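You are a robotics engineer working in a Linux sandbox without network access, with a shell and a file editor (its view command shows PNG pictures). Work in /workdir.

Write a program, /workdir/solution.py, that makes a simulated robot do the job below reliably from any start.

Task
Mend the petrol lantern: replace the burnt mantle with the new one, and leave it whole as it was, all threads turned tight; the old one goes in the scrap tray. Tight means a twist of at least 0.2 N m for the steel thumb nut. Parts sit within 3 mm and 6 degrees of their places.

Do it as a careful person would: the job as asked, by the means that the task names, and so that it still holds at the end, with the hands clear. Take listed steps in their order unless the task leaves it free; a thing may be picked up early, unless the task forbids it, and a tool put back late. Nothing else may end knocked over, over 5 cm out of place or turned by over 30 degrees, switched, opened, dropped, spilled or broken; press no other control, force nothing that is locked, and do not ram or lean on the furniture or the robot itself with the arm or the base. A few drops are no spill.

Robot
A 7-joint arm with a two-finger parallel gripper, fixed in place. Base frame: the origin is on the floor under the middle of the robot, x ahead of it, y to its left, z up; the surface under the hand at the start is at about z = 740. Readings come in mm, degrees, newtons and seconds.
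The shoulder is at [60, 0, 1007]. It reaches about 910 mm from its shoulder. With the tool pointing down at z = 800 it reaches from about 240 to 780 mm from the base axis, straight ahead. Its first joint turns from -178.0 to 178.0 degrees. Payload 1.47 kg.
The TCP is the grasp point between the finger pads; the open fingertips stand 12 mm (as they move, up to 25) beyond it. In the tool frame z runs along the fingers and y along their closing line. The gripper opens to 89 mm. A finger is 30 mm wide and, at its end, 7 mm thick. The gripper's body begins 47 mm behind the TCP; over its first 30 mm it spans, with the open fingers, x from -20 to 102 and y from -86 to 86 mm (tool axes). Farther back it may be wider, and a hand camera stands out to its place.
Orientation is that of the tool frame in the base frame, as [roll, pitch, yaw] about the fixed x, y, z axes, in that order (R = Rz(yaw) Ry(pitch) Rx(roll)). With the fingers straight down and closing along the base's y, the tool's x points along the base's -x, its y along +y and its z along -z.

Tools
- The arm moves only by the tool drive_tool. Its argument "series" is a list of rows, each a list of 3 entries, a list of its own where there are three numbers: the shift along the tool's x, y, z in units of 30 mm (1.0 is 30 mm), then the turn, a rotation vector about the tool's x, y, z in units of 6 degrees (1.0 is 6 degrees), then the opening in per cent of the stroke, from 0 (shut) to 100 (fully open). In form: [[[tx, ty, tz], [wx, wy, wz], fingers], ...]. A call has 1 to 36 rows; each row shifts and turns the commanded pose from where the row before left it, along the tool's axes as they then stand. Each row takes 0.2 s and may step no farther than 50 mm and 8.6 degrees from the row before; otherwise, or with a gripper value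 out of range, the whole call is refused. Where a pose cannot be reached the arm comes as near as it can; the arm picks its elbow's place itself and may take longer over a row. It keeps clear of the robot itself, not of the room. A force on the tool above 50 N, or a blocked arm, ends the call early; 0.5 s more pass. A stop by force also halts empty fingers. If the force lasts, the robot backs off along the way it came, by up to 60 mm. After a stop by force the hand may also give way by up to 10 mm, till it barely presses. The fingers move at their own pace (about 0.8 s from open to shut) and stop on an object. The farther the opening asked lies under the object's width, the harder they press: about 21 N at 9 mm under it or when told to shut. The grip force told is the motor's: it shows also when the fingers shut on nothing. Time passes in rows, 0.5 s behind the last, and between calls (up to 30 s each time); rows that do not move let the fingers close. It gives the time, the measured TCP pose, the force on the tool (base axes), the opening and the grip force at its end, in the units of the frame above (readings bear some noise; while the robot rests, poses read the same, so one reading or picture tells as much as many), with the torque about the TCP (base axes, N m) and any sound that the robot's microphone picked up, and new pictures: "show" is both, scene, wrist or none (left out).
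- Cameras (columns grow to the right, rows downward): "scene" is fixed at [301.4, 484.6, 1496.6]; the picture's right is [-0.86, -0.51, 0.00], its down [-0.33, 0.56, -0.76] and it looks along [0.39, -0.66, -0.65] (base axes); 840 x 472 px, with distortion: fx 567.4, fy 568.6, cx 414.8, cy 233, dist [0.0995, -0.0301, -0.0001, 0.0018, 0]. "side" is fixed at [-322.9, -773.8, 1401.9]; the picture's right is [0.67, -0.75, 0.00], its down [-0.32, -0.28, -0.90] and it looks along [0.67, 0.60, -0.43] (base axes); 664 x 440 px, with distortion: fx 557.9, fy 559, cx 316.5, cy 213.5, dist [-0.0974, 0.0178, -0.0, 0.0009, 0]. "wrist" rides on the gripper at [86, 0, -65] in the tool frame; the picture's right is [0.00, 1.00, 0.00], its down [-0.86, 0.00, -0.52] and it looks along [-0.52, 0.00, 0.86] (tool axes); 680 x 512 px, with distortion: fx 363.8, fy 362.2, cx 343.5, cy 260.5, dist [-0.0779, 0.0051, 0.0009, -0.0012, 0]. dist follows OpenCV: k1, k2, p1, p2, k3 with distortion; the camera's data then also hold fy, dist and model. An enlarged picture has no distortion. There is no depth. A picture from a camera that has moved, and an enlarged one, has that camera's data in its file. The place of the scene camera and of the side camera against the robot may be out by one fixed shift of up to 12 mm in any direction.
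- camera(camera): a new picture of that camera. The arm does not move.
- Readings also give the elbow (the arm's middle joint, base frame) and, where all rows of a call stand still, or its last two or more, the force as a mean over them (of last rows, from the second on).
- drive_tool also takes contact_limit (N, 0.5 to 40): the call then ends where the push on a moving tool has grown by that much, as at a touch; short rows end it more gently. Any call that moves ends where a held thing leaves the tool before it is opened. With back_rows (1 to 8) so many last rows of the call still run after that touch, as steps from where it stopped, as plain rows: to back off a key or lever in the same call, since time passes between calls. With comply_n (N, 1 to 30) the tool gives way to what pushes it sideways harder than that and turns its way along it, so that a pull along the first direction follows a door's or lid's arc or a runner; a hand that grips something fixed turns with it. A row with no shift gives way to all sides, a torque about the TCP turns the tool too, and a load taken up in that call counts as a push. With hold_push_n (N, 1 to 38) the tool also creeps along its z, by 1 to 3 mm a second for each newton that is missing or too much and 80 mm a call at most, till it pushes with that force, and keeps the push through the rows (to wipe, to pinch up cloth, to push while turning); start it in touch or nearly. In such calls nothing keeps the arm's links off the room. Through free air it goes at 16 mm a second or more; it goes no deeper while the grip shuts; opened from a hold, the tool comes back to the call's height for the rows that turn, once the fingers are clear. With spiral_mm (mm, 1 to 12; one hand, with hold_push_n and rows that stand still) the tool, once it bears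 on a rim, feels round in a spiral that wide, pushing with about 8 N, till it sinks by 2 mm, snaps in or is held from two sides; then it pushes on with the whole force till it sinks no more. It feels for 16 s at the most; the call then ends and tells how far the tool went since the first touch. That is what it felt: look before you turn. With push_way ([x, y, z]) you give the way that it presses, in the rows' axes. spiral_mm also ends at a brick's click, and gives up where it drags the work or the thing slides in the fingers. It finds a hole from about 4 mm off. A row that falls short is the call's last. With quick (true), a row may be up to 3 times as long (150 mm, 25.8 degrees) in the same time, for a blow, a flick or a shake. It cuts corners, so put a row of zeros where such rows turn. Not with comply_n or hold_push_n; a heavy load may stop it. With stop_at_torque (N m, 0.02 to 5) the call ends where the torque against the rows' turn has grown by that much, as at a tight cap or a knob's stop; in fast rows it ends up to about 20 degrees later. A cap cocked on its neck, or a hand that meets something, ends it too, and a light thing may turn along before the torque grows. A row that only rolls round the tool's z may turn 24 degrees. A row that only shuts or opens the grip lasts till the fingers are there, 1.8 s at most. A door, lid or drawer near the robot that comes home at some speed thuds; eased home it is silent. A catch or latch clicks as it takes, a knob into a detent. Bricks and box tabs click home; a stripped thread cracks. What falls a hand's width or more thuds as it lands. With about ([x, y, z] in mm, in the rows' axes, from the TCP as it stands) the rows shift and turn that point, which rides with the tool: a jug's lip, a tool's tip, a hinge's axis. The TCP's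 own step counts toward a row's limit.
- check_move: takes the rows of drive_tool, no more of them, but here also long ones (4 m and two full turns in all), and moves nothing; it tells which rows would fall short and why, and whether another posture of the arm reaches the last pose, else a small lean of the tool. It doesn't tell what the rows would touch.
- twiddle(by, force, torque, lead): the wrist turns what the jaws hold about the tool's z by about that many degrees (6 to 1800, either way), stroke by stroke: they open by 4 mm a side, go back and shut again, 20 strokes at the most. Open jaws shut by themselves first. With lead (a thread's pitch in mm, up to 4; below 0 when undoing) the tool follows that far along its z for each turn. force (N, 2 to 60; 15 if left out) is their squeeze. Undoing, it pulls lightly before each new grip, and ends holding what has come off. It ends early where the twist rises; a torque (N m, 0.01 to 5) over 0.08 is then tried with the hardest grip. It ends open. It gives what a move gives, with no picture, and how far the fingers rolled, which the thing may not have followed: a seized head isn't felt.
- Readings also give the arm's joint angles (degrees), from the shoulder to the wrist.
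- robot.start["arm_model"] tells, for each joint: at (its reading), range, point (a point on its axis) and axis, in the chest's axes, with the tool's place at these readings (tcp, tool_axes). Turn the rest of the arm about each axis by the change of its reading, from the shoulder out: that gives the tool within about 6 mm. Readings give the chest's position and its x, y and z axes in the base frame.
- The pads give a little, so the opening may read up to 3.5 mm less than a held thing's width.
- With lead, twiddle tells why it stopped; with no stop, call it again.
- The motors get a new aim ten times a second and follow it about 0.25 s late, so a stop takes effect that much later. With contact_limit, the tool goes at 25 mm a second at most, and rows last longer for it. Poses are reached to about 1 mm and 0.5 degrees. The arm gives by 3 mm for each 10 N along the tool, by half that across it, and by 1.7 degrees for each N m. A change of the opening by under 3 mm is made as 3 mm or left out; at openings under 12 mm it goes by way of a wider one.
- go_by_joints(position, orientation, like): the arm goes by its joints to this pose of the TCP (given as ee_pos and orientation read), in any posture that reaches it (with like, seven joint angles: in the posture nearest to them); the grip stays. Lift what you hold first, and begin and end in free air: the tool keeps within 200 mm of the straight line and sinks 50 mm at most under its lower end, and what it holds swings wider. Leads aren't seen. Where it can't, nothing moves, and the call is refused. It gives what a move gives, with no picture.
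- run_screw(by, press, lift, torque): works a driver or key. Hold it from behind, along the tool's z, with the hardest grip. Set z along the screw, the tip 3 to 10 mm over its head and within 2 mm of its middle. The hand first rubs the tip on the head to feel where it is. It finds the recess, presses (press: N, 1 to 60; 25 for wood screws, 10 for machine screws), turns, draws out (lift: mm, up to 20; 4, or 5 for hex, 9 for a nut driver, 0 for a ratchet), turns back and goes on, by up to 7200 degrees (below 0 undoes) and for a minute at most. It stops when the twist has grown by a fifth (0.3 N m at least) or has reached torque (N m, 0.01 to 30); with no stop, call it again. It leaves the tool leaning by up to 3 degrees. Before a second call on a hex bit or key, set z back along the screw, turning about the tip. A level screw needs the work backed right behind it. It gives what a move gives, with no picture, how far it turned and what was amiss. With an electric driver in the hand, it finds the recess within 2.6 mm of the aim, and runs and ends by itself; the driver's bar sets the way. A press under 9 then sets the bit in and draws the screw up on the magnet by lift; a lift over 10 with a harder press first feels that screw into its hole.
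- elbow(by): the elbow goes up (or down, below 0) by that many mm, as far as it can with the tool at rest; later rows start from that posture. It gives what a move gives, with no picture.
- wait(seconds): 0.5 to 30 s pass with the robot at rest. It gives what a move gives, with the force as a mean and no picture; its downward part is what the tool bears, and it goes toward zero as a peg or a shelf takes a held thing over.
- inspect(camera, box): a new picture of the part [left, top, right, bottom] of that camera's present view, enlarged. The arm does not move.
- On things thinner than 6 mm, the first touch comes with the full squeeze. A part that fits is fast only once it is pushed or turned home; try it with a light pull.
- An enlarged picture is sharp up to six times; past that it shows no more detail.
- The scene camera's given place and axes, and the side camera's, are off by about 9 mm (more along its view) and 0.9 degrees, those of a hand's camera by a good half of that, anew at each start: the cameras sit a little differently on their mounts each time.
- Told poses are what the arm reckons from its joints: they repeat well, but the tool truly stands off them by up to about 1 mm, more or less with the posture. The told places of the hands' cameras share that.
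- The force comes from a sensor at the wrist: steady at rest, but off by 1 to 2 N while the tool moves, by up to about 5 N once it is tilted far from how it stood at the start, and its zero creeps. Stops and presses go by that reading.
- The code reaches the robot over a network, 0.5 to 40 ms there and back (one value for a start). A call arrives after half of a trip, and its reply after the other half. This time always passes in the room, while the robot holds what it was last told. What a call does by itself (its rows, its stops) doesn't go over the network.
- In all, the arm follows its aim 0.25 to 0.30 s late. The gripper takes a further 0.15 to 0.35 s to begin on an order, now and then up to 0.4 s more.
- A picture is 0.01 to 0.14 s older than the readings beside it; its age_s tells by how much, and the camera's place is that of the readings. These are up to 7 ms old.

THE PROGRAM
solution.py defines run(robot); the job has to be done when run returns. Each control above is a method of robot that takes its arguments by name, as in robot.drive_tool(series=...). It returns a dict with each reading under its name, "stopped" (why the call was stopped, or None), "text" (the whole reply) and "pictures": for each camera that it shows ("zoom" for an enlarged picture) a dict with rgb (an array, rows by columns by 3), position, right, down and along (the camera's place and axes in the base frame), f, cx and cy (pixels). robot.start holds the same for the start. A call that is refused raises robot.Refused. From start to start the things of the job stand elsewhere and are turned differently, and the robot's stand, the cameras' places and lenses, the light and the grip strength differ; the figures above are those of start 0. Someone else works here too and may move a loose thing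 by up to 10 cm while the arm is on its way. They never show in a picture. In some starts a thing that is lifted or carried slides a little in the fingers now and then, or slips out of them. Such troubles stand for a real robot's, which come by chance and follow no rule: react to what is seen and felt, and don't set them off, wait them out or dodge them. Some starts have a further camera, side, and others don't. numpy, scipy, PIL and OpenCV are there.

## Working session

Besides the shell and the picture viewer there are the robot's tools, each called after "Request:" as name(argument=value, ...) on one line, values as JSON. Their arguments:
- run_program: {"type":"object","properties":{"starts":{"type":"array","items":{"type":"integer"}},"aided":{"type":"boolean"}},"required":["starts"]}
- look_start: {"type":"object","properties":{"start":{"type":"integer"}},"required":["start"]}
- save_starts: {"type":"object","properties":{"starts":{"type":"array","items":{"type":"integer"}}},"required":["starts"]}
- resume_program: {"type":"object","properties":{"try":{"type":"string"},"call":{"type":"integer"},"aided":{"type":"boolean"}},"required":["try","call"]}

Start 0 reads:
t: 0.0
ee_pos: [316.5, -304.5, 1202.3]
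orientation: [-180.0, 0.0, -180.0]
force: [-0.2, -0.2, -0.1]
moment: [0.02, -0.02, 0.0]
gripper_width: 88.8
gripper_force: 0.1
joint angles: [-23.4, -10.7, -22.2, 88.2, -4.1, 101.7, 133.9]
elbow: [46.1, -15.9, 1303.9]
chest position: [-0.2, -0.0, 1006.8]
chest axes: [[1.0, 0.0, 0.0], [0.0, 1.0, 0.0], [0.0, 0.0, 1.0]]
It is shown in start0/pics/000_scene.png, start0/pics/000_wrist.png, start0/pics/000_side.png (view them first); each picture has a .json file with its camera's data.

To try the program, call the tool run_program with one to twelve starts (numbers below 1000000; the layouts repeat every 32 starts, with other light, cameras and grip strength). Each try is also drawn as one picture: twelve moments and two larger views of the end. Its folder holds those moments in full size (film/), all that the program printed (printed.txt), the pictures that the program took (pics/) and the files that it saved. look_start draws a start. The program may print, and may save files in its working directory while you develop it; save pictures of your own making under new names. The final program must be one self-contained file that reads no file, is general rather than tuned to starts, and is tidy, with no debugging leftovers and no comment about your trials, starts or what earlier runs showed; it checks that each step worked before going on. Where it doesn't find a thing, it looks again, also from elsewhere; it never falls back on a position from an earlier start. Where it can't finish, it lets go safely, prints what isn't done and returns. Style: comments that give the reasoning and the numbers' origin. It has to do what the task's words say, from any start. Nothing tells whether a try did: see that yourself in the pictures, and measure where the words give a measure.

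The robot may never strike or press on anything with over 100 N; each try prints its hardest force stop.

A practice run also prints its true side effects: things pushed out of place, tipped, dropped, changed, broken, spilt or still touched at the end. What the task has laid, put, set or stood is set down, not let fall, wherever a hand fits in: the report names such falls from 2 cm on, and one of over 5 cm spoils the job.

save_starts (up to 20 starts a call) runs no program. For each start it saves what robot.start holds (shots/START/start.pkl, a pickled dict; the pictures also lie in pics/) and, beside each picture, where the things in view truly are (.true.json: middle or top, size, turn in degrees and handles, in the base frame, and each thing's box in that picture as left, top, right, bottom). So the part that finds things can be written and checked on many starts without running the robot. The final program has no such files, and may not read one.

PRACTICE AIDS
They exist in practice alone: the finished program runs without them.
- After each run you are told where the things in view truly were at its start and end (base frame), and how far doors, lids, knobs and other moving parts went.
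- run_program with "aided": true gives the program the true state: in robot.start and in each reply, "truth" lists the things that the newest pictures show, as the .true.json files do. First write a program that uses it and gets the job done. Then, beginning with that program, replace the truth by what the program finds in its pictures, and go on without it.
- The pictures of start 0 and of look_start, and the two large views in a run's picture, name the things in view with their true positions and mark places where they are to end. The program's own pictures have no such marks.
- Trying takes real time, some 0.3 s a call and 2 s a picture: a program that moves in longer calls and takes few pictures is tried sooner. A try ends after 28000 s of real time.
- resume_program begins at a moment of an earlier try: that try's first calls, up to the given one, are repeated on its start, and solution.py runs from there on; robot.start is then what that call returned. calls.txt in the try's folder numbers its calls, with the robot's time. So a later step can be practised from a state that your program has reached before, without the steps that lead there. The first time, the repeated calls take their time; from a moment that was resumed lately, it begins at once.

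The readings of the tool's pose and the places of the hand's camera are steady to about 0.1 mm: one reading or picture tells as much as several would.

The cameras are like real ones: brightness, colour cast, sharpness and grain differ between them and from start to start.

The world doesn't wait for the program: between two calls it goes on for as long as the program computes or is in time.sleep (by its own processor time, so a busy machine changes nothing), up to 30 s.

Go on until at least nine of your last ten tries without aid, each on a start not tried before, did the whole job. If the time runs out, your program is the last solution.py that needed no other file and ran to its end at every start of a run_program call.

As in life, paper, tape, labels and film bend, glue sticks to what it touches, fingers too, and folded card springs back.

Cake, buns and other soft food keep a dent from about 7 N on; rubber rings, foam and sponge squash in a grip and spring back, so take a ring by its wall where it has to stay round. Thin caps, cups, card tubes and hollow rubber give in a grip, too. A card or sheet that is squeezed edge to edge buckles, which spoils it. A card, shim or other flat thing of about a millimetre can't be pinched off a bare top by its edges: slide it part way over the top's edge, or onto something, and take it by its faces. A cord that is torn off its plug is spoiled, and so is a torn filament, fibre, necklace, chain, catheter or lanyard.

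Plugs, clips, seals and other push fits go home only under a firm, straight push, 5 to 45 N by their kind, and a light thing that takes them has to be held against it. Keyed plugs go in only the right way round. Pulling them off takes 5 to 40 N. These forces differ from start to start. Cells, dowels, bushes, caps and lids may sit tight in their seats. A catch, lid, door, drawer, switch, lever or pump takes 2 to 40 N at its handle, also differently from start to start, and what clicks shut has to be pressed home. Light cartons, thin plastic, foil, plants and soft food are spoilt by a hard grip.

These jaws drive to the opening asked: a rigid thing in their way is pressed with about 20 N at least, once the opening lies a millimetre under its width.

```bash
cd /workdir; ls -laR . | head -50; cat start0/pics/*.json; nproc; free -g; python3 -V
```

```text
.:
total 16
drwxr-xr-x  4 agent agent 4096 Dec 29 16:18 .
drwxr-xr-x 22 root  root  4096 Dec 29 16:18 ..
drwxr-xr-x  2 agent agent 4096 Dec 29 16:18 pics
drwxr-xr-x  3 agent agent 4096 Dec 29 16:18 start0

./pics:
total 8
drwxr-xr-x 2 agent agent 4096 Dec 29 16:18 .
drwxr-xr-x 4 agent agent 4096 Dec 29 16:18 ..

./start0:
total 12
drwxr-xr-x 3 agent agent 4096 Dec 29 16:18 .
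drwxr-xr-x 4 agent agent 4096 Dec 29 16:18 ..
drwxr-xr-x 2 agent agent 4096 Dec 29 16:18 pics

./start0/pics:
total 1432
drwxr-xr-x 2 agent agent   4096 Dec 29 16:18 .
drwxr-xr-x 3 agent agent   4096 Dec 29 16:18 ..
-rw-r--r-- 1 agent agent    274 Jan  1  1970 000_scene.json
-rw-r--r-- 1 agent agent 568293 Jan  1  1970 000_scene.png
-rw-r--r-- 1 agent agent    272 Jan  1  1970 000_side.json
-rw-r--r-- 1 agent agent 400391 Jan  1  1970 000_side.png
-rw-r--r-- 1 agent agent    272 Jan  1  1970 000_wrist.json
-rw-r--r-- 1 agent agent 475094 Jan  1  1970 000_wrist.png
{"position": [301.4, 484.6, 1496.6], "right": [-0.8612, -0.5082, 0.0], "down": [-0.3279, 0.5557, -0.764], "along": [0.3883, -0.658, -0.6452], "f": 567.4, "cx": 414.8, "cy": 233.0, "fy": 568.6, "dist": [0.0995, -0.0301, -0.0001, 0.0018, 0], "model": "radial", "age_s": 0.034}{"position": [-322.9, -773.8, 1401.9], "right": [0.6665, -0.7455, 0.0], "down": [-0.3176, -0.2839, -0.9047], "along": [0.6745, 0.603, -0.426], "f": 557.9, "cx": 316.5, "cy": 213.5, "fy": 559.0, "dist": [-0.0974, 0.0178, -0.0, 0.0009, 0], "model": "radial", "age_s": 0.037}{"position": [229.4, -304.7, 1268.1], "right": [-0.0001, 1.0, 0.0005], "down": [0.8554, -0.0002, 0.518], "along": [0.518, 0.0005, -0.8554], "f": 363.8, "cx": 343.5, "cy": 260.5, "fy": 362.2, "dist": [-0.0779, 0.0051, 0.0009, -0.0012, 0], "model": "radial", "age_s": 0.029}2
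               total        used        free      shared  buff/cache   available
Mem:               3           0           3           0           0           3
Swap:              0           0           0
Python 3.13.15
```

View /workdir/start0/pics/000_scene.png

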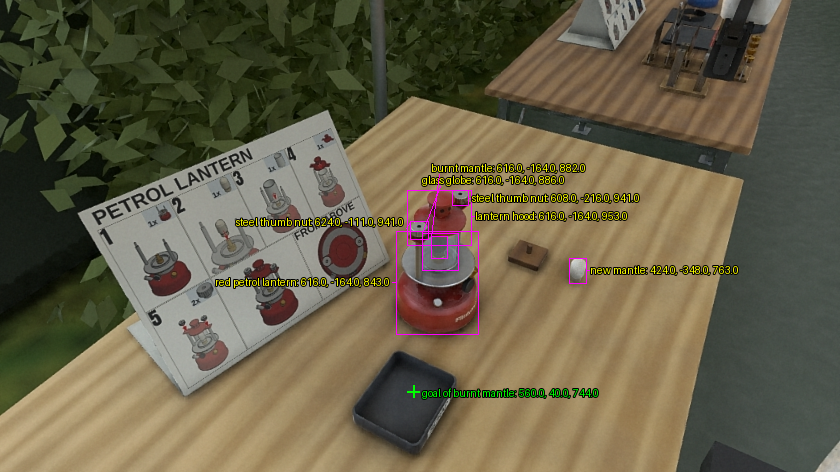

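View /workdir/start0/pics/000_wrist.png

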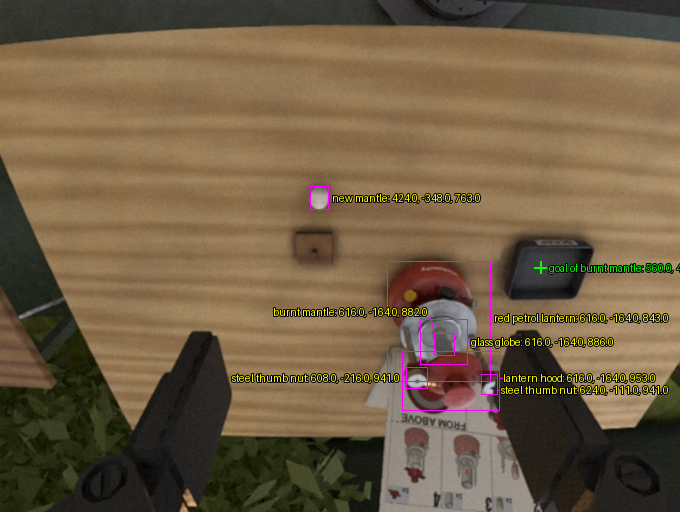

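View /workdir/start0/pics/000_side.png

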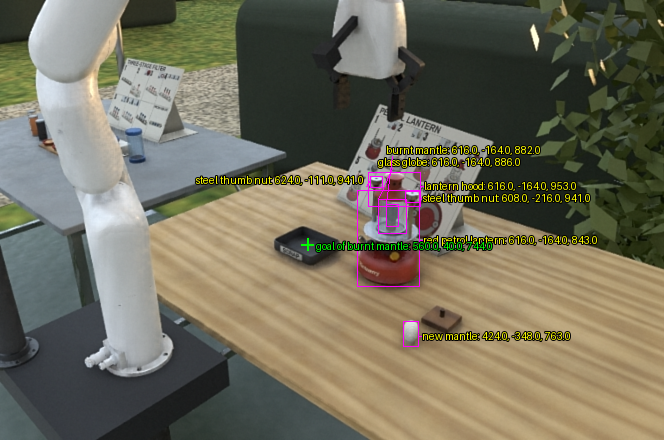

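Request:
save_starts(starts=[0,1,2,3,4,5,6,7,8,9,10,11,12,13,14,15])

```text
shots/0: start.pkl, pics/000_scene.true.json, pics/000_wrist.true.json, pics/000_side.true.json
shots/1: start.pkl, pics/000_scene.true.json, pics/000_wrist.true.json, pics/000_side.true.json
shots/2: start.pkl, pics/000_scene.true.json, pics/000_wrist.true.json, pics/000_side.true.json
shots/3: start.pkl, pics/000_scene.true.json, pics/000_wrist.true.json, pics/000_side.true.json
shots/4: start.pkl, pics/000_scene.true.json, pics/000_wrist.true.json, pics/000_side.true.json
shots/5: start.pkl, pics/000_scene.true.json, pics/000_wrist.true.json, pics/000_side.true.json
shots/6: start.pkl, pics/000_scene.true.json, pics/000_wrist.true.json, pics/000_side.true.json
shots/7: start.pkl, pics/000_scene.true.json, pics/000_wrist.true.json, pics/000_side.true.json
shots/8: start.pkl, pics/000_scene.true.json, pics/000_wrist.true.json, pics/000_side.true.json
shots/9: start.pkl, pics/000_scene.true.json, pics/000_wrist.true.json, pics/000_side.true.json
shots/10: start.pkl, pics/000_scene.true.json, pics/000_wrist.true.json, pics/000_side.true.json
shots/11: start.pkl, pics/000_scene.true.json, pics/000_wrist.true.json, pics/000_side.true.json
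shots/12: start.pkl, pics/000_scene.true.json, pics/000_wrist.true.json, pics/000_side.true.json
shots/13: start.pkl, pics/000_scene.true.json, pics/000_wrist.true.json, pics/000_side.true.json
shots/14: start.pkl, pics/000_scene.true.json, pics/000_wrist.true.json, pics/000_side.true.json
shots/15: start.pkl, pics/000_scene.true.json, pics/000_wrist.true.json, pics/000_side.true.json
```

```bash
cd /workdir; ls -R shots/0; cat shots/0/pics/000_scene.true.json; echo; python3 -c "
import pickle
d=pickle.load(open('shots/0/start.pkl','rb'))
for k,v in d.items():
    if k=='pictures':
        for c,p in v.items():
            print(c,{a:(b.shape if hasattr(b,'shape') else b) for a,b in p.items()})
    else: print(k,':',v)
"; pip list 2>/dev/null
```

```text
shots/0:
pics
start.pkl

shots/0/pics:
000_scene.json
000_scene.png
000_scene.true.json
000_side.json
000_side.png
000_side.true.json
000_wrist.json
000_wrist.png
000_wrist.true.json
{"time_s": 0.0, "things": [{"name": "red petrol lantern", "centre": [616.0, -164.0, 843.0], "size": [144.0, 144.0, 206.0], "yaw": -99.0, "tilt": 0, "foot_top_z": [740.0, 946.0], "box": [396, 231, 478, 334]}, {"name": "new mantle", "centre": [424.0, -348.0, 763.0], "size": [26.0, 26.0, 46.0], "yaw": -147.0, "tilt": 0, "foot_top_z": [740.0, 786.0], "box": [569, 258, 586, 283]}, {"name": "glass globe", "centre": [616.0, -164.0, 886.0], "size": [58.0, 58.0, 82.0], "yaw": -99.0, "tilt": 0, "foot_top_z": [845.0, 927.0], "box": [422, 233, 458, 270]}, {"name": "lantern hood", "centre": [616.0, -164.0, 953.0], "size": [132.0, 82.0, 48.0], "yaw": -99.0, "tilt": 0, "foot_top_z": [929.0, 977.0], "box": [407, 190, 471, 245]}, {"name": "steel thumb nut", "centre": [624.0, -111.0, 941.0], "size": [25.0, 25.0, 18.0], "yaw": -99.0, "tilt": 0, "foot_top_z":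 [932.0, 950.0], "box": [410, 221, 428, 239]}, {"name": "steel thumb nut", "centre": [608.0, -216.0, 941.0], "size": [25.0, 25.0, 18.0], "yaw": -99.0, "tilt": 0, "foot_top_z": [932.0, 950.0], "box": [452, 190, 468, 205]}, {"name": "burnt mantle", "centre": [616.0, -164.0, 882.0], "size": [26.0, 26.0, 46.0], "yaw": -99.0, "tilt": 0, "foot_top_z": [859.0, 905.0], "box": [431, 236, 447, 258]}, {"name": "lamp scrap", "top": [560.0, 40.0, 744.0], "size": [124.0, 104.0], "yaw": -90.0}]}
stopped : None
text : t: 0.0
ee_pos: [316.5, -304.5, 1202.3]
orientation: [-180.0, 0.0, -180.0]
force: [-0.2, -0.2, -0.1]
moment: [0.02, -0.02, 0.0]
gripper_width: 88.8
gripper_force: 0.1
joint angles: [-23.4, -10.7, -22.2, 88.2, -4.1, 101.7, 133.9]
elbow: [46.1, -15.9, 1303.9]
chest position: [-0.2, -0.0, 1006.8]
chest axes: [[1.0, 0.0, 0.0], [0.0, 1.0, 0.0], [0.0, 0.0, 1.0]]
t : 0.0
ee_pos : [316.5, -304.5, 1202.3]
orientation : [-180.0, 0.0, -180.0]
force : [-0.2, -0.2, -0.1]
moment : [0.02, -0.02, 0.0]
gripper_width : 88.8
gripper_force : 0.1
joint angles : [-23.4, -10.7, -22.2, 88.2, -4.1, 101.7, 133.9]
elbow : [46.1, -15.9, 1303.9]
chest position : [-0.2, -0.0, 1006.8]
chest axes : [[1.0, 0.0, 0.0], [0.0, 1.0, 0.0], [0.0, 0.0, 1.0]]
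scene {'position': (3,), 'right': (3,), 'down': (3,), 'along': (3,), 'f': 567.4, 'cx': 414.8, 'cy': 233.0, 'fy': 568.6, 'dist': (5,), 'model': 'radial', 'age_s': 0.034, 'rgb': (472, 840, 3)}
wrist {'position': (3,), 'right': (3,), 'down': (3,), 'along': (3,), 'f': 363.8, 'cx': 343.5, 'cy': 260.5, 'fy': 362.2, 'dist': (5,), 'model': 'radial', 'age_s': 0.029, 'rgb': (512, 680, 3)}
side {'position': (3,), 'right': (3,), 'down': (3,), 'along': (3,), 'f': 557.9, 'cx': 316.5, 'cy': 213.5, 'fy': 559.0, 'dist': (5,), 'model': 'radial', 'age_s': 0.037, 'rgb': (440, 664, 3)}
arm_model : {'at': [-23.36, -10.68, -22.24, 88.18, -4.11, 101.72, 133.91], 'range': [[-175.0, 175.0], [-116.0, 118.0], [-175.0, 175.0], [-3.0, 181.0], [-175.0, 175.0], [-95.0, 178.0], [-175.0, 175.0]], 'point': [[60.0, 0.0, 0.0], [60.0, 0.0, 0.0], [10.1, 21.5, 287.9], [46.1, -15.6, 296.9], [263.9, -249.8, 442.0], [263.9, -249.8, 442.0], [316.5, -304.5, 345.0]], 'axis': [[0.0, 0.0, 1.0], [0.3965, 0.918, 0.0], [-0.1701, 0.0735, 0.9827], [0.7085, 0.7023, 0.0701], [0.6792, -0.7054, 0.2026], [0.7204, 0.6936, 0.0], [-0.0004, 0.0004, -1.0]], 'slides': [False, False, False, False, False, False, False], 'tcp': [316.5, -304.5, 195.2], 'tool_axes': [[-1.0, -0.0001, 0.0004], [-0.0001, 1.0, 0.0004], [-0.0004, 0.0004, -1.0]]}
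```

Request:
save_starts(starts=[16,17,18,19,20,21,22,23,24,25,26,27,28,29,30,31])

```text
shots/16: start.pkl, pics/000_scene.true.json, pics/000_wrist.true.json, pics/000_side.true.json
shots/17: start.pkl, pics/000_scene.true.json, pics/000_wrist.true.json, pics/000_side.true.json
shots/18: start.pkl, pics/000_scene.true.json, pics/000_wrist.true.json, pics/000_side.true.json
shots/19: start.pkl, pics/000_scene.true.json, pics/000_wrist.true.json, pics/000_side.true.json
shots/20: start.pkl, pics/000_scene.true.json, pics/000_wrist.true.json, pics/000_side.true.json
shots/21: start.pkl, pics/000_scene.true.json, pics/000_wrist.true.json, pics/000_side.true.json
shots/22: start.pkl, pics/000_scene.true.json, pics/000_wrist.true.json, pics/000_side.true.json
shots/23: start.pkl, pics/000_scene.true.json, pics/000_wrist.true.json, pics/000_side.true.json
shots/24: start.pkl, pics/000_scene.true.json, pics/000_wrist.true.json, pics/000_side.true.json
shots/25: start.pkl, pics/000_scene.true.json, pics/000_wrist.true.json, pics/000_side.true.json
shots/26: start.pkl, pics/000_scene.true.json, pics/000_wrist.true.json, pics/000_side.true.json
shots/27: start.pkl, pics/000_scene.true.json, pics/000_wrist.true.json, pics/000_side.true.json
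shots/28: start.pkl, pics/000_scene.true.json, pics/000_wrist.true.json, pics/000_side.true.json
shots/29: start.pkl, pics/000_scene.true.json, pics/000_wrist.true.json, pics/000_side.true.json
shots/30: start.pkl, pics/000_scene.true.json, pics/000_wrist.true.json, pics/000_side.true.json
shots/31: start.pkl, pics/000_scene.true.json, pics/000_wrist.true.json, pics/000_side.true.json
```

```bash
cd /workdir; python3 -c "
import pickle,json,glob
for s in range(32):
    d=pickle.load(open(f'shots/{s}/start.pkl','rb'))
    print(s,d['ee_pos'],d['orientation'],d['chest position'],list(d['pictures']), d['joint angles'])
    seen={}
    for f in sorted(glob.glob(f'shots/{s}/pics/*.true.json')):
        for t in json.load(open(f))['things']:
            seen[(t['name'],tuple(t.get('centre',t.get('top'))))]=(t['size'],t['yaw'])
    for k,v in seen.items(): print('     ',k,v)
" > layouts.txt; head -90 layouts.txt; python3 -c "import cv2,scipy,numpy;print(cv2.__version__,scipy.__version__,numpy.__version__)"
```

```text
0 [316.5, -304.5, 1202.3] [-180.0, 0.0, -180.0] [-0.2, -0.0, 1006.8] ['scene', 'wrist', 'side'] [-23.4, -10.7, -22.2, 88.2, -4.1, 101.7, 133.9]
      ('red petrol lantern', (616.0, -164.0, 843.0)) ([144.0, 144.0, 206.0], -99.0)
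      ('new mantle', (424.0, -348.0, 763.0)) ([26.0, 26.0, 46.0], -147.0)
      ('glass globe', (616.0, -164.0, 886.0)) ([58.0, 58.0, 82.0], -99.0)
      ('lantern hood', (616.0, -164.0, 953.0)) ([132.0, 82.0, 48.0], -99.0)
      ('steel thumb nut', (624.0, -111.0, 941.0)) ([25.0, 25.0, 18.0], -99.0)
      ('steel thumb nut', (608.0, -216.0, 941.0)) ([25.0, 25.0, 18.0], -99.0)
      ('burnt mantle', (616.0, -164.0, 882.0)) ([26.0, 26.0, 46.0], -99.0)
      ('lamp scrap', (560.0, 40.0, 744.0)) ([124.0, 104.0], -90.0)
1 [11.6, -391.3, 1213.7] [-180.0, 0.0, 180.0] [-0.1, 0.0, 1007.1] ['scene', 'wrist', 'side'] [-96.5, -9.4, -0.4, 85.8, -0.1, 103.6, 83.1]
      ('red petrol lantern', (330.0, -530.0, 843.0)) ([144.0, 144.0, 206.0], 174.0)
      ('new mantle', (393.0, -720.0, 763.0)) ([26.0, 26.0, 46.0], -128.0)
      ('glass globe', (330.0, -530.0, 886.0)) ([58.0, 58.0, 82.0], 174.0)
      ('lantern hood', (330.0, -530.0, 953.0)) ([132.0, 82.0, 48.0], 174.0)
      ('steel thumb nut', (382.0, -536.0, 941.0)) ([25.0, 25.0, 18.0], 174.0)
      ('steel thumb nut', (277.0, -525.0, 941.0)) ([25.0, 25.0, 18.0], 174.0)
      ('burnt mantle', (330.0, -530.0, 882.0)) ([26.0, 26.0, 46.0], 174.0)
      ('lamp scrap', (566.0, -438.0, 744.0)) ([124.0, 104.0], -135.0)
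2 [193.6, -349.2, 1120.5] [-179.9, -0.1, -179.9] [0.1, -0.1, 1007.1] ['scene', 'wrist', 'side'] [-68.8, -19.3, -0.1, 111.2, -0.2, 88.1, 110.9]
      ('red petrol lantern', (430.0, -493.0, 843.0)) ([144.0, 144.0, 206.0], -95.0)
      ('new mantle', (278.0, -705.0, 763.0)) ([26.0, 26.0, 46.0], -78.0)
      ('glass globe', (430.0, -493.0, 886.0)) ([58.0, 58.0, 82.0], -95.0)
      ('lantern hood', (430.0, -493.0, 953.0)) ([132.0, 82.0, 48.0], -95.0)
      ('steel thumb nut', (435.0, -441.0, 941.0)) ([25.0, 25.0, 18.0], -95.0)
      ('steel thumb nut', (425.0, -546.0, 941.0)) ([25.0, 25.0, 18.0], -95.0)
      ('burnt mantle', (430.0, -493.0, 882.0)) ([26.0, 26.0, 46.0], -95.0)
      ('lamp scrap', (636.0, -368.0, 744.0)) ([124.0, 104.0], -135.0)
3 [407.9, -272.4, 1188.2] [-180.0, -0.1, 179.9] [0.1, -0.2, 1006.9] ['scene', 'wrist', 'side'] [-21.7, -2.2, -15.8, 82.6, -0.6, 99.7, 142.5]
      ('red petrol lantern', (505.0, -3.0, 843.0)) ([144.0, 144.0, 206.0], -55.0)
      ('new mantle', (425.0, -176.0, 763.0)) ([26.0, 26.0, 46.0], 68.0)
      ('glass globe', (505.0, -3.0, 886.0)) ([58.0, 58.0, 82.0], -55.0)
      ('lantern hood', (505.0, -3.0, 953.0)) ([132.0, 82.0, 48.0], -55.0)
      ('steel thumb nut', (475.0, 41.0, 941.0)) ([25.0, 25.0, 18.0], -55.0)
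      ('steel thumb nut', (536.0, -46.0, 941.0)) ([25.0, 25.0, 18.0], -55.0)
      ('burnt mantle', (505.0, -3.0, 882.0)) ([26.0, 26.0, 46.0], -55.0)
      ('lamp scrap', (560.0, 240.0, 744.0)) ([124.0, 104.0], -90.0)
4 [380.0, -41.2, 1207.8] [179.9, 0.0, 180.0] [0.1, -0.1, 1007.1] ['scene', 'wrist', 'side'] [-93.9, -46.1, 41.5, 96.2, 32.6, 117.5, 134.1]
      ('red petrol lantern', (384.0, -525.0, 843.0)) ([144.0, 144.0, 206.0], -128.0)
      ('new mantle', (274.0, -578.0, 763.0)) ([26.0, 26.0, 46.0], -43.0)
      ('glass globe', (384.0, -525.0, 886.0)) ([58.0, 58.0, 82.0], -128.0)
      ('lantern hood', (384.0, -525.0, 953.0)) ([132.0, 82.0, 48.0], -128.0)
      ('steel thumb nut', (416.0, -484.0, 941.0)) ([25.0, 25.0, 18.0], -128.0)
      ('steel thumb nut', (351.0, -567.0, 941.0)) ([25.0, 25.0, 18.0], -128.0)
      ('burnt mantle', (384.0, -525.0, 882.0)) ([26.0, 26.0, 46.0], -128.0)
      ('lamp scrap', (530.0, -403.0, 744.0)) ([124.0, 104.0], -135.0)
5 [353.6, -124.8, 1131.6] [180.0, 0.0, 179.9] [-0.0, 0.1, 1007.0] ['scene', 'wrist', 'side'] [-95.5, -48.2, 40.6, 114.6, 30.0, 103.8, 122.1]
      ('red petrol lantern', (666.0, -173.0, 843.0)) ([144.0, 144.0, 206.0], -93.0)
      ('new mantle', (510.0, -287.0, 763.0)) ([26.0, 26.0, 46.0], 160.0)
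      ('glass globe', (666.0, -173.0, 886.0)) ([58.0, 58.0, 82.0], -93.0)
      ('lantern hood', (666.0, -173.0, 953.0)) ([132.0, 82.0, 48.0], -93.0)
      ('steel thumb nut', (668.0, -121.0, 941.0)) ([25.0, 25.0, 18.0], -93.0)
      ('steel thumb nut', (663.0, -226.0, 941.0)) ([25.0, 25.0, 18.0], -93.0)
      ('burnt mantle', (666.0, -173.0, 882.0)) ([26.0, 26.0, 46.0], -93.0)
      ('lamp scrap', (572.0, 53.0, 744.0)) ([124.0, 104.0], 110.0)
      ('mantle block', (520.0, -210.0, 756.0)) ([60.0, 60.0, 32.0], -90.0)
6 [455.9, -176.7, 1108.8] [180.0, -0.1, 180.0] [-0.2, 0.2, 1007.0] ['scene', 'wrist', 'side'] [-52.4, -9.1, 25.5, 102.4, 3.9, 85.9, 152.5]
      ('red petrol lantern', (262.0, -472.0, 843.0)) ([144.0, 144.0, 206.0], 177.0)
      ('new mantle', (335.0, -625.0, 763.0)) ([26.0, 26.0, 46.0], 64.0)
      ('glass globe', (262.0, -472.0, 886.0)) ([58.0, 58.0, 82.0], 177.0)
      ('lantern hood', (262.0, -472.0, 953.0)) ([132.0, 82.0, 48.0], 177.0)
      ('steel thumb nut', (315.0, -475.0, 941.0)) ([25.0, 25.0, 18.0], 177.0)
      ('steel thumb nut', (209.0, -470.0, 941.0)) ([25.0, 25.0, 18.0], 177.0)
      ('burnt mantle', (262.0, -472.0, 882.0)) ([26.0, 26.0, 46.0], 177.0)
      ('lamp scrap', (460.0, -403.0, 744.0)) ([124.0, 104.0], -135.0)
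      ('scrap tray', (460.0, -403.0, 754.0)) ([130.0, 110.0, 28.0], -135.0)
7 [369.5, -102.5, 1135.6] [180.0, 0.0, 179.9] [0.0, 0.0, 1006.9] ['scene', 'wrist', 'side'] [-92.6, -47.5, 41.9, 112.8, 30.5, 104.2, 126.9]
      ('red petrol lantern', (406.0, -475.0, 843.0)) ([144.0, 144.0, 206.0], -86.0)
      ('new mantle', (216.0, -543.0, 763.0)) ([26.0, 26.0, 46.0], -141.0)
      ('glass globe', (406.0, -475.0, 886.0)) ([58.0, 58.0, 82.0], -86.0)
      ('lantern hood', (406.0, -475.0, 953.0)) ([132.0, 82.0, 48.0], -86.0)
      ('steel thumb nut', (402.0, -422.0, 941.0)) ([25.0, 25.0, 18.0], -86.0)
      ('steel thumb nut', (410.0, -527.0, 941.0)) ([25.0, 25.0, 18.0], -86.0)
      ('burnt mantle', (406.0, -475.0, 882.0)) ([26.0, 26.0, 46.0], -86.0)
      ('lamp scrap', (601.0, -332.0, 744.0)) ([124.0, 104.0], -135.0)
8 [359.7, -204.9, 1113.0] [180.0, 0.0, -180.0] [-0.1, 0.0, 1007.1] ['scene', 'wrist', 'side'] [-30.0, -21.6, -3.4, 114.3, -1.3, 87.3, 146.9]
      ('red petrol lantern', (366.0, -593.0, 843.0)) ([144.0, 144.0, 206.0], 164.0)
      ('new mantle', (153.0, -705.0, 763.0)) ([26.0, 26.0, 46.0], -80.0)
      ('glass globe', (366.0, -593.0, 886.0)) ([58.0, 58.0, 82.0], 164.0)
      ('lantern hood', (366.0, -593.0, 953.0)) ([132.0, 82.0, 48.0], 164.0)
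      ('steel thumb nut', (417.0, -607.0, 941.0)) ([25.0, 25.0, 18.0], 164.0)
      ('steel thumb nut', (315.0, -578.0, 941.0)) ([25.0, 25.0, 18.0], 164.0)
      ('burnt mantle', (366.0, -593.0, 882.0)) ([26.0, 26.0, 46.0], 164.0)
      ('lamp scrap', (530.0, -403.0, 744.0)) ([124.0, 104.0], -135.0)
      ('scrap tray', (530.0, -403.0, 754.0)) ([130.0, 110.0, 28.0], -135.0)
9 [365.3, -31.8, 1206.7] [180.0, -0.2, 180.0] [0.1, -0.0, 1007.1] ['scene', 'wrist', 'side'] [-96.3, -51.0, 38.9, 97.9, 34.5, 121.0, 130.1]
      ('red petrol lantern', (523.0, -454.0, 843.0)) ([144.0, 144.0, 206.0], -156.0)
      ('new mantle', (364.0, -479.0, 763.0)) ([26.0, 26.0, 46.0], -56.0)
      ('glass globe', (523.0, -454.0, 886.0)) ([58.0, 58.0, 82.0], -156.0)
      ('lantern hood', (523.0, -454.0, 953.0)) ([132.0, 82.0, 48.0], -156.0)
      ('steel thumb nut', (572.0, -432.0, 941.0)) ([25.0, 25.0, 18.0], -156.0)
4.12.0 1.16.1 2.3.5
```

```bash
cd /workdir; mkdir -p view; python3 -c "
import pickle,numpy as np,cv2
for cam,sz in (('scene',(630,354)),('wrist',(476,358))):
  for b in range(2):
    ims=[]
    for s in range(b*16,b*16+16):
        d=pickle.load(open(f'shots/{s}/start.pkl','rb'))
        im=cv2.resize(d['pictures'][cam]['rgb'][:,:,::-1],(476,358) if cam=='wrist' else (500,281),interpolation=cv2.INTER_AREA)
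        cv2.putText(im,str(s),(5,25),0,0.9,(0,255,255),2)
        ims.append(im)
    cv2.imwrite(f'view/{cam}{b}.png',np.vstack([np.hstack(ims[i*4:i*4+4]) for i in range(4)]))
"
```

```text
(no output)
```

View /workdir/view/scene0.png

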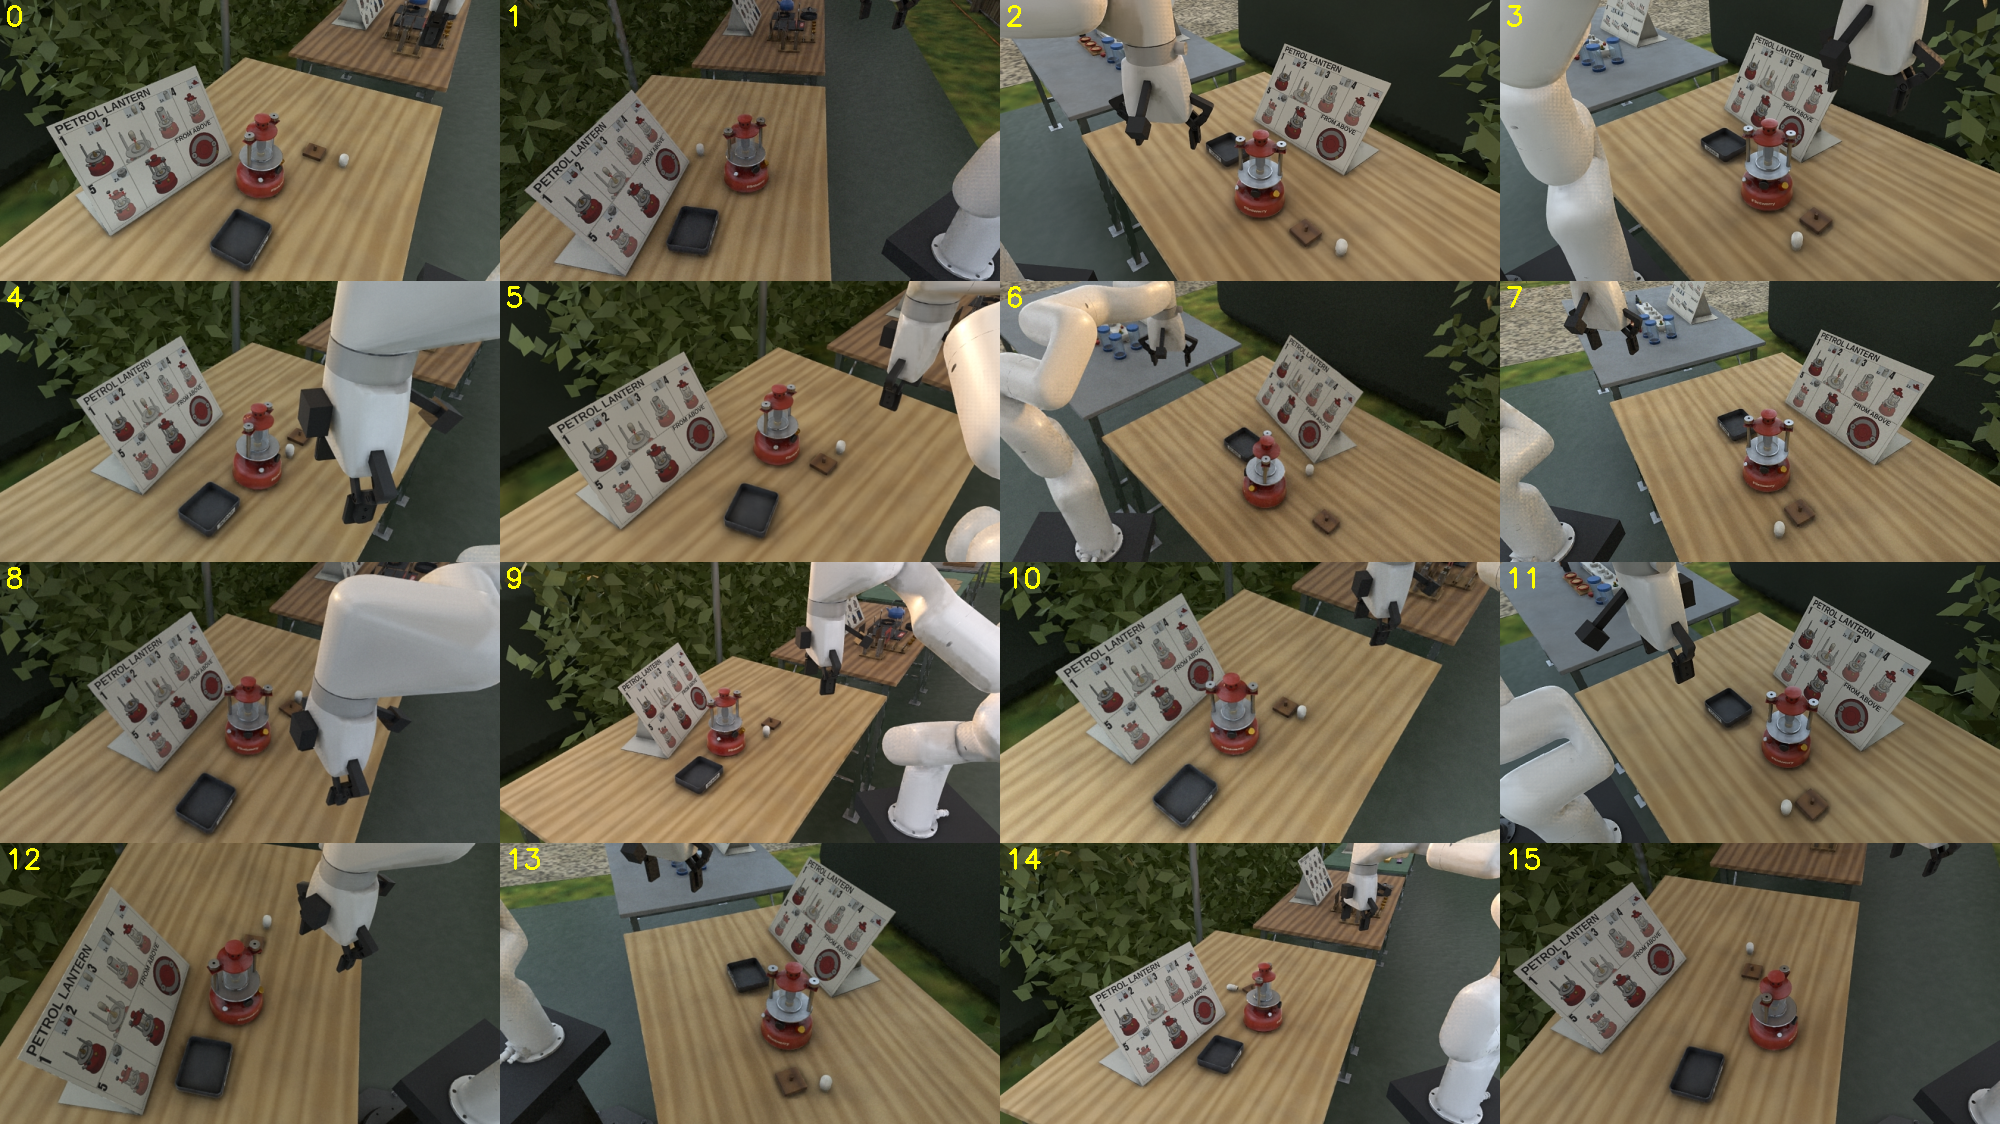

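View /workdir/view/wrist0.png

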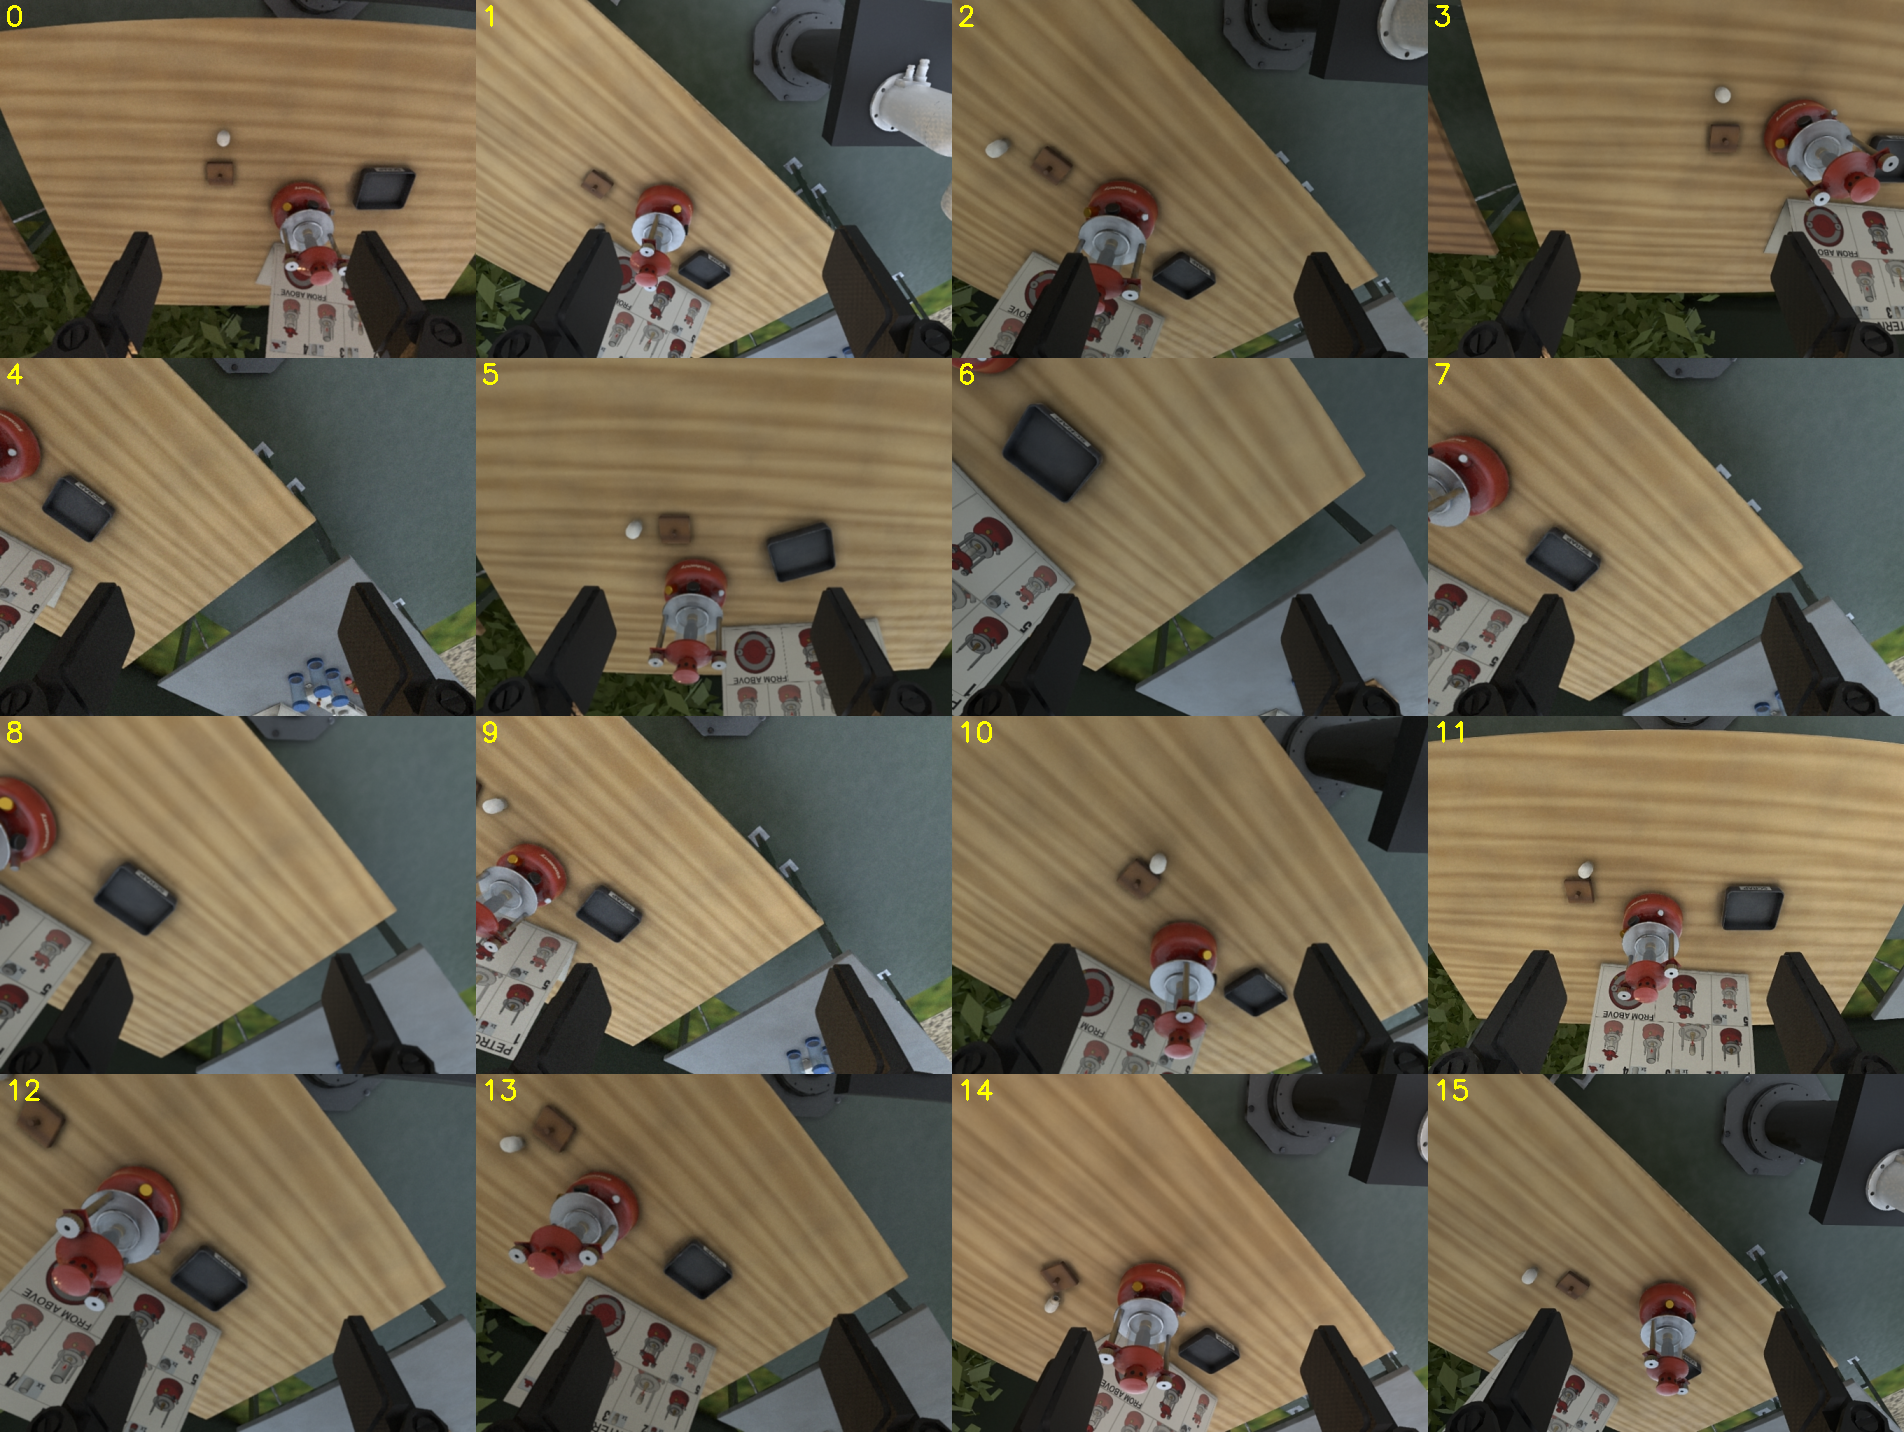

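```bash
cd /workdir; python3 -c "
import pickle,json,glob,numpy as np
for s in range(32):
    d=pickle.load(open(f'shots/{s}/start.pkl','rb'))
    T={}
    for f in sorted(glob.glob(f'shots/{s}/pics/*.true.json')):
        for t in json.load(open(f))['things']:
            T[t['name']]=t
    L=T['red petrol lantern'];m=T.get('new mantle');tr=T['lamp scrap'];b=T.get('mantle block')
    r=lambda p:(int(p[0]),int(p[1]),int(np.hypot(p[0],p[1])))
    print(s,'ee',r(d['ee_pos']),'side' in d['pictures'],'L',r(L['centre']),L['yaw'],L['size'],L['foot_top_z'],'M',m and (r(m['centre']),m['foot_top_z'],m['tilt']),'T',r(tr['top']),tr['yaw'],'B',b and r(b['centre']))
"
```

```text
0 ee (316, -304, 439) True L (616, -164, 637) -99.0 [144.0, 144.0, 206.0] [740.0, 946.0] M ((424, -348, 548), [740.0, 786.0], 0) T (560, 40, 561) -90.0 B None
1 ee (11, -391, 391) True L (330, -530, 624) 174.0 [144.0, 144.0, 206.0] [740.0, 946.0] M ((393, -720, 820), [740.0, 786.0], 0) T (566, -438, 715) -135.0 B None
2 ee (193, -349, 399) True L (430, -493, 654) -95.0 [144.0, 144.0, 206.0] [740.0, 946.0] M ((278, -705, 757), [740.0, 786.0], 0) T (636, -368, 734) -135.0 B None
3 ee (407, -272, 490) True L (505, -3, 505) -55.0 [144.0, 144.0, 206.0] [740.0, 946.0] M ((425, -176, 460), [740.0, 786.0], 0) T (560, 240, 609) -90.0 B None
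4 ee (380, -41, 382) True L (384, -525, 650) -128.0 [144.0, 144.0, 206.0] [740.0, 946.0] M ((274, -578, 639), [740.0, 786.0], 0) T (530, -403, 665) -135.0 B None
5 ee (353, -124, 374) True L (666, -173, 688) -93.0 [144.0, 144.0, 206.0] [740.0, 946.0] M ((510, -287, 585), [740.0, 786.0], 0) T (572, 53, 574) 110.0 B (520, -210, 560)
6 ee (455, -176, 488) True L (262, -472, 539) 177.0 [144.0, 144.0, 206.0] [740.0, 946.0] M ((335, -625, 709), [740.0, 786.0], 0) T (460, -403, 611) -135.0 B None
7 ee (369, -102, 383) True L (406, -475, 624) -86.0 [144.0, 144.0, 206.0] [740.0, 946.0] M ((216, -543, 584), [740.0, 786.0], 0) T (601, -332, 686) -135.0 B None
8 ee (359, -204, 413) True L (366, -593, 696) 164.0 [144.0, 144.0, 206.0] [740.0, 946.0] M ((153, -705, 721), [740.0, 786.0], 0) T (530, -403, 665) -135.0 B None
9 ee (365, -31, 366) True L (523, -454, 692) -156.0 [144.0, 144.0, 206.0] [740.0, 946.0] M ((364, -479, 601), [740.0, 786.0], 0) T (636, -297, 701) -135.0 B None
10 ee (86, -485, 493) True L (389, -507, 639) 170.0 [144.0, 144.0, 206.0] [740.0, 946.0] M ((180, -546, 574), [740.0, 786.0], 0) T (530, -332, 625) -135.0 B (219, -587, 626)
11 ee (316, -53, 320) True L (596, -92, 603) -55.0 [144.0, 144.0, 206.0] [740.0, 946.0] M ((458, -230, 512), [740.0, 786.0], 0) T (560, 140, 577) -90.0 B None
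12 ee (299, -334, 449) True L (369, -518, 635) 178.0 [144.0, 144.0, 206.0] [740.0, 946.0] M ((142, -695, 709), [740.0, 786.0], 0) T (530, -403, 665) -135.0 B None
13 ee (271, -360, 451) True L (371, -594, 700) -92.0 [144.0, 144.0, 206.0] [740.0, 946.0] M ((238, -736, 773), [740.0, 786.0], 0) T (530, -403, 665) -135.0 B None
14 ee (136, -442, 462) True L (401, -533, 667) -130.0 [144.0, 144.0, 206.0] [740.0, 946.0] M ((437, -768, 883), [737.0, 768.0], 90) T (601, -403, 723) -135.0 B None
15 ee (30, -461, 462) True L (388, -463, 604) -147.0 [144.0, 144.0, 206.0] [740.0, 946.0] M ((284, -780, 830), [740.0, 786.0], 0) T (636, -438, 772) -135.0 B None
16 ee (350, -302, 462) True L (403, -466, 616) -146.0 [144.0, 144.0, 206.0] [740.0, 946.0] M ((400, -627, 743), [740.0, 786.0], 0) T (601, -332, 686) -135.0 B None
17 ee (350, -301, 462) True L (417, -488, 641) -140.0 [144.0, 144.0, 206.0] [740.0, 946.0] M ((193, -684, 710), [740.0, 786.0], 0) T (566, -368, 675) -135.0 B None
18 ee (318, 294, 433) True L (502, -12, 502) -132.0 [144.0, 144.0, 206.0] [740.0, 946.0] M ((556, -218, 597), [734.0, 771.0], 90) T (560, 190, 591) -90.0 B None
19 ee (236, -354, 425) True L (482, -463, 668) -122.0 [144.0, 144.0, 206.0] [740.0, 946.0] M ((269, -515, 581), [740.0, 786.0], 0) T (601, -332, 686) -135.0 B (290, -587, 654)
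20 ee (390, -23, 391) True L (357, -468, 588) -143.0 [144.0, 144.0, 206.0] [740.0, 946.0] M ((288, -657, 717), [740.0, 786.0], 0) T (530, -332, 625) -135.0 B None
21 ee (316, -47, 320) True L (337, -545, 640) -154.0 [144.0, 144.0, 206.0] [740.0, 946.0] M ((215, -666, 699), [740.0, 786.0], 0) T (495, -368, 616) -135.0 B None
22 ee (284, -342, 445) True L (239, -463, 521) -162.0 [144.0, 144.0, 206.0] [740.0, 946.0] M ((17, -546, 546), [734.0, 771.0], 90) T (460, -403, 611) -135.0 B None
23 ee (356, -187, 402) True L (274, -481, 553) -158.0 [144.0, 144.0, 206.0] [740.0, 946.0] M ((346, -694, 775), [740.0, 786.0], 0) T (495, -438, 660) -135.0 B None
24 ee (412, -129, 432) True L (393, -581, 701) -120.0 [144.0, 144.0, 206.0] [740.0, 946.0] M ((77, -587, 592), [734.0, 771.0], 90) T (495, -368, 616) -135.0 B None
25 ee (389, 250, 462) True L (404, -73, 410) -73.0 [144.0, 144.0, 206.0] [740.0, 946.0] M ((653, -70, 656), [740.0, 786.0], 0) T (560, 140, 577) -90.0 B None
26 ee (42, -389, 391) True L (379, -586, 697) -96.0 [144.0, 144.0, 206.0] [740.0, 946.0] M ((182, -574, 602), [740.0, 786.0], 0) T (530, -403, 665) -135.0 B None
27 ee (453, 95, 463) True L (655, -102, 662) -76.0 [144.0, 144.0, 206.0] [740.0, 946.0] M ((659, -237, 700), [740.0, 786.0], 0) T (560, 90, 567) -90.0 B None
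28 ee (369, 324, 491) True L (510, 15, 510) -104.0 [144.0, 144.0, 206.0] [740.0, 946.0] M ((452, -270, 526), [740.0, 786.0], 0) T (560, 190, 591) -90.0 B None
29 ee (356, -215, 416) True L (334, -505, 605) -108.0 [144.0, 144.0, 206.0] [740.0, 946.0] M ((528, -606, 803), [740.0, 786.0], 0) T (566, -438, 715) -135.0 B None
30 ee (318, 257, 409) True L (421, -78, 428) -100.0 [144.0, 144.0, 206.0] [740.0, 946.0] M ((602, -89, 608), [740.0, 786.0], 0) T (560, 90, 567) -90.0 B None
31 ee (246, -424, 490) True L (440, -433, 617) -175.0 [144.0, 144.0, 206.0] [740.0, 946.0] M ((157, -569, 590), [740.0, 786.0], 0) T (566, -297, 639) -135.0 B (255, -552, 608)
```

```bash
cd /workdir; cat > solution.py <<'EOF'
import numpy as np
def run(robot):
    print(robot.start.get('truth'))
    for cam,box in (('scene',[70,100,400,400]),('scene',[90,190,270,320]),('scene',[220,130,390,300]),('scene',[130,260,320,390]),('scene',[370,175,510,345]),('scene',[495,225,600,295]),('side',[340,160,440,295]),('side',[390,295,470,355]),('wrist',[380,250,510,420])):
        r=robot.inspect(camera=cam,box=box)
        print(r['text'], {k:(v.shape if hasattr(v,'shape') and v.ndim>1 else v) for k,v in r['pictures']['zoom'].items()})
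EOF
```

```text
(no output)
```

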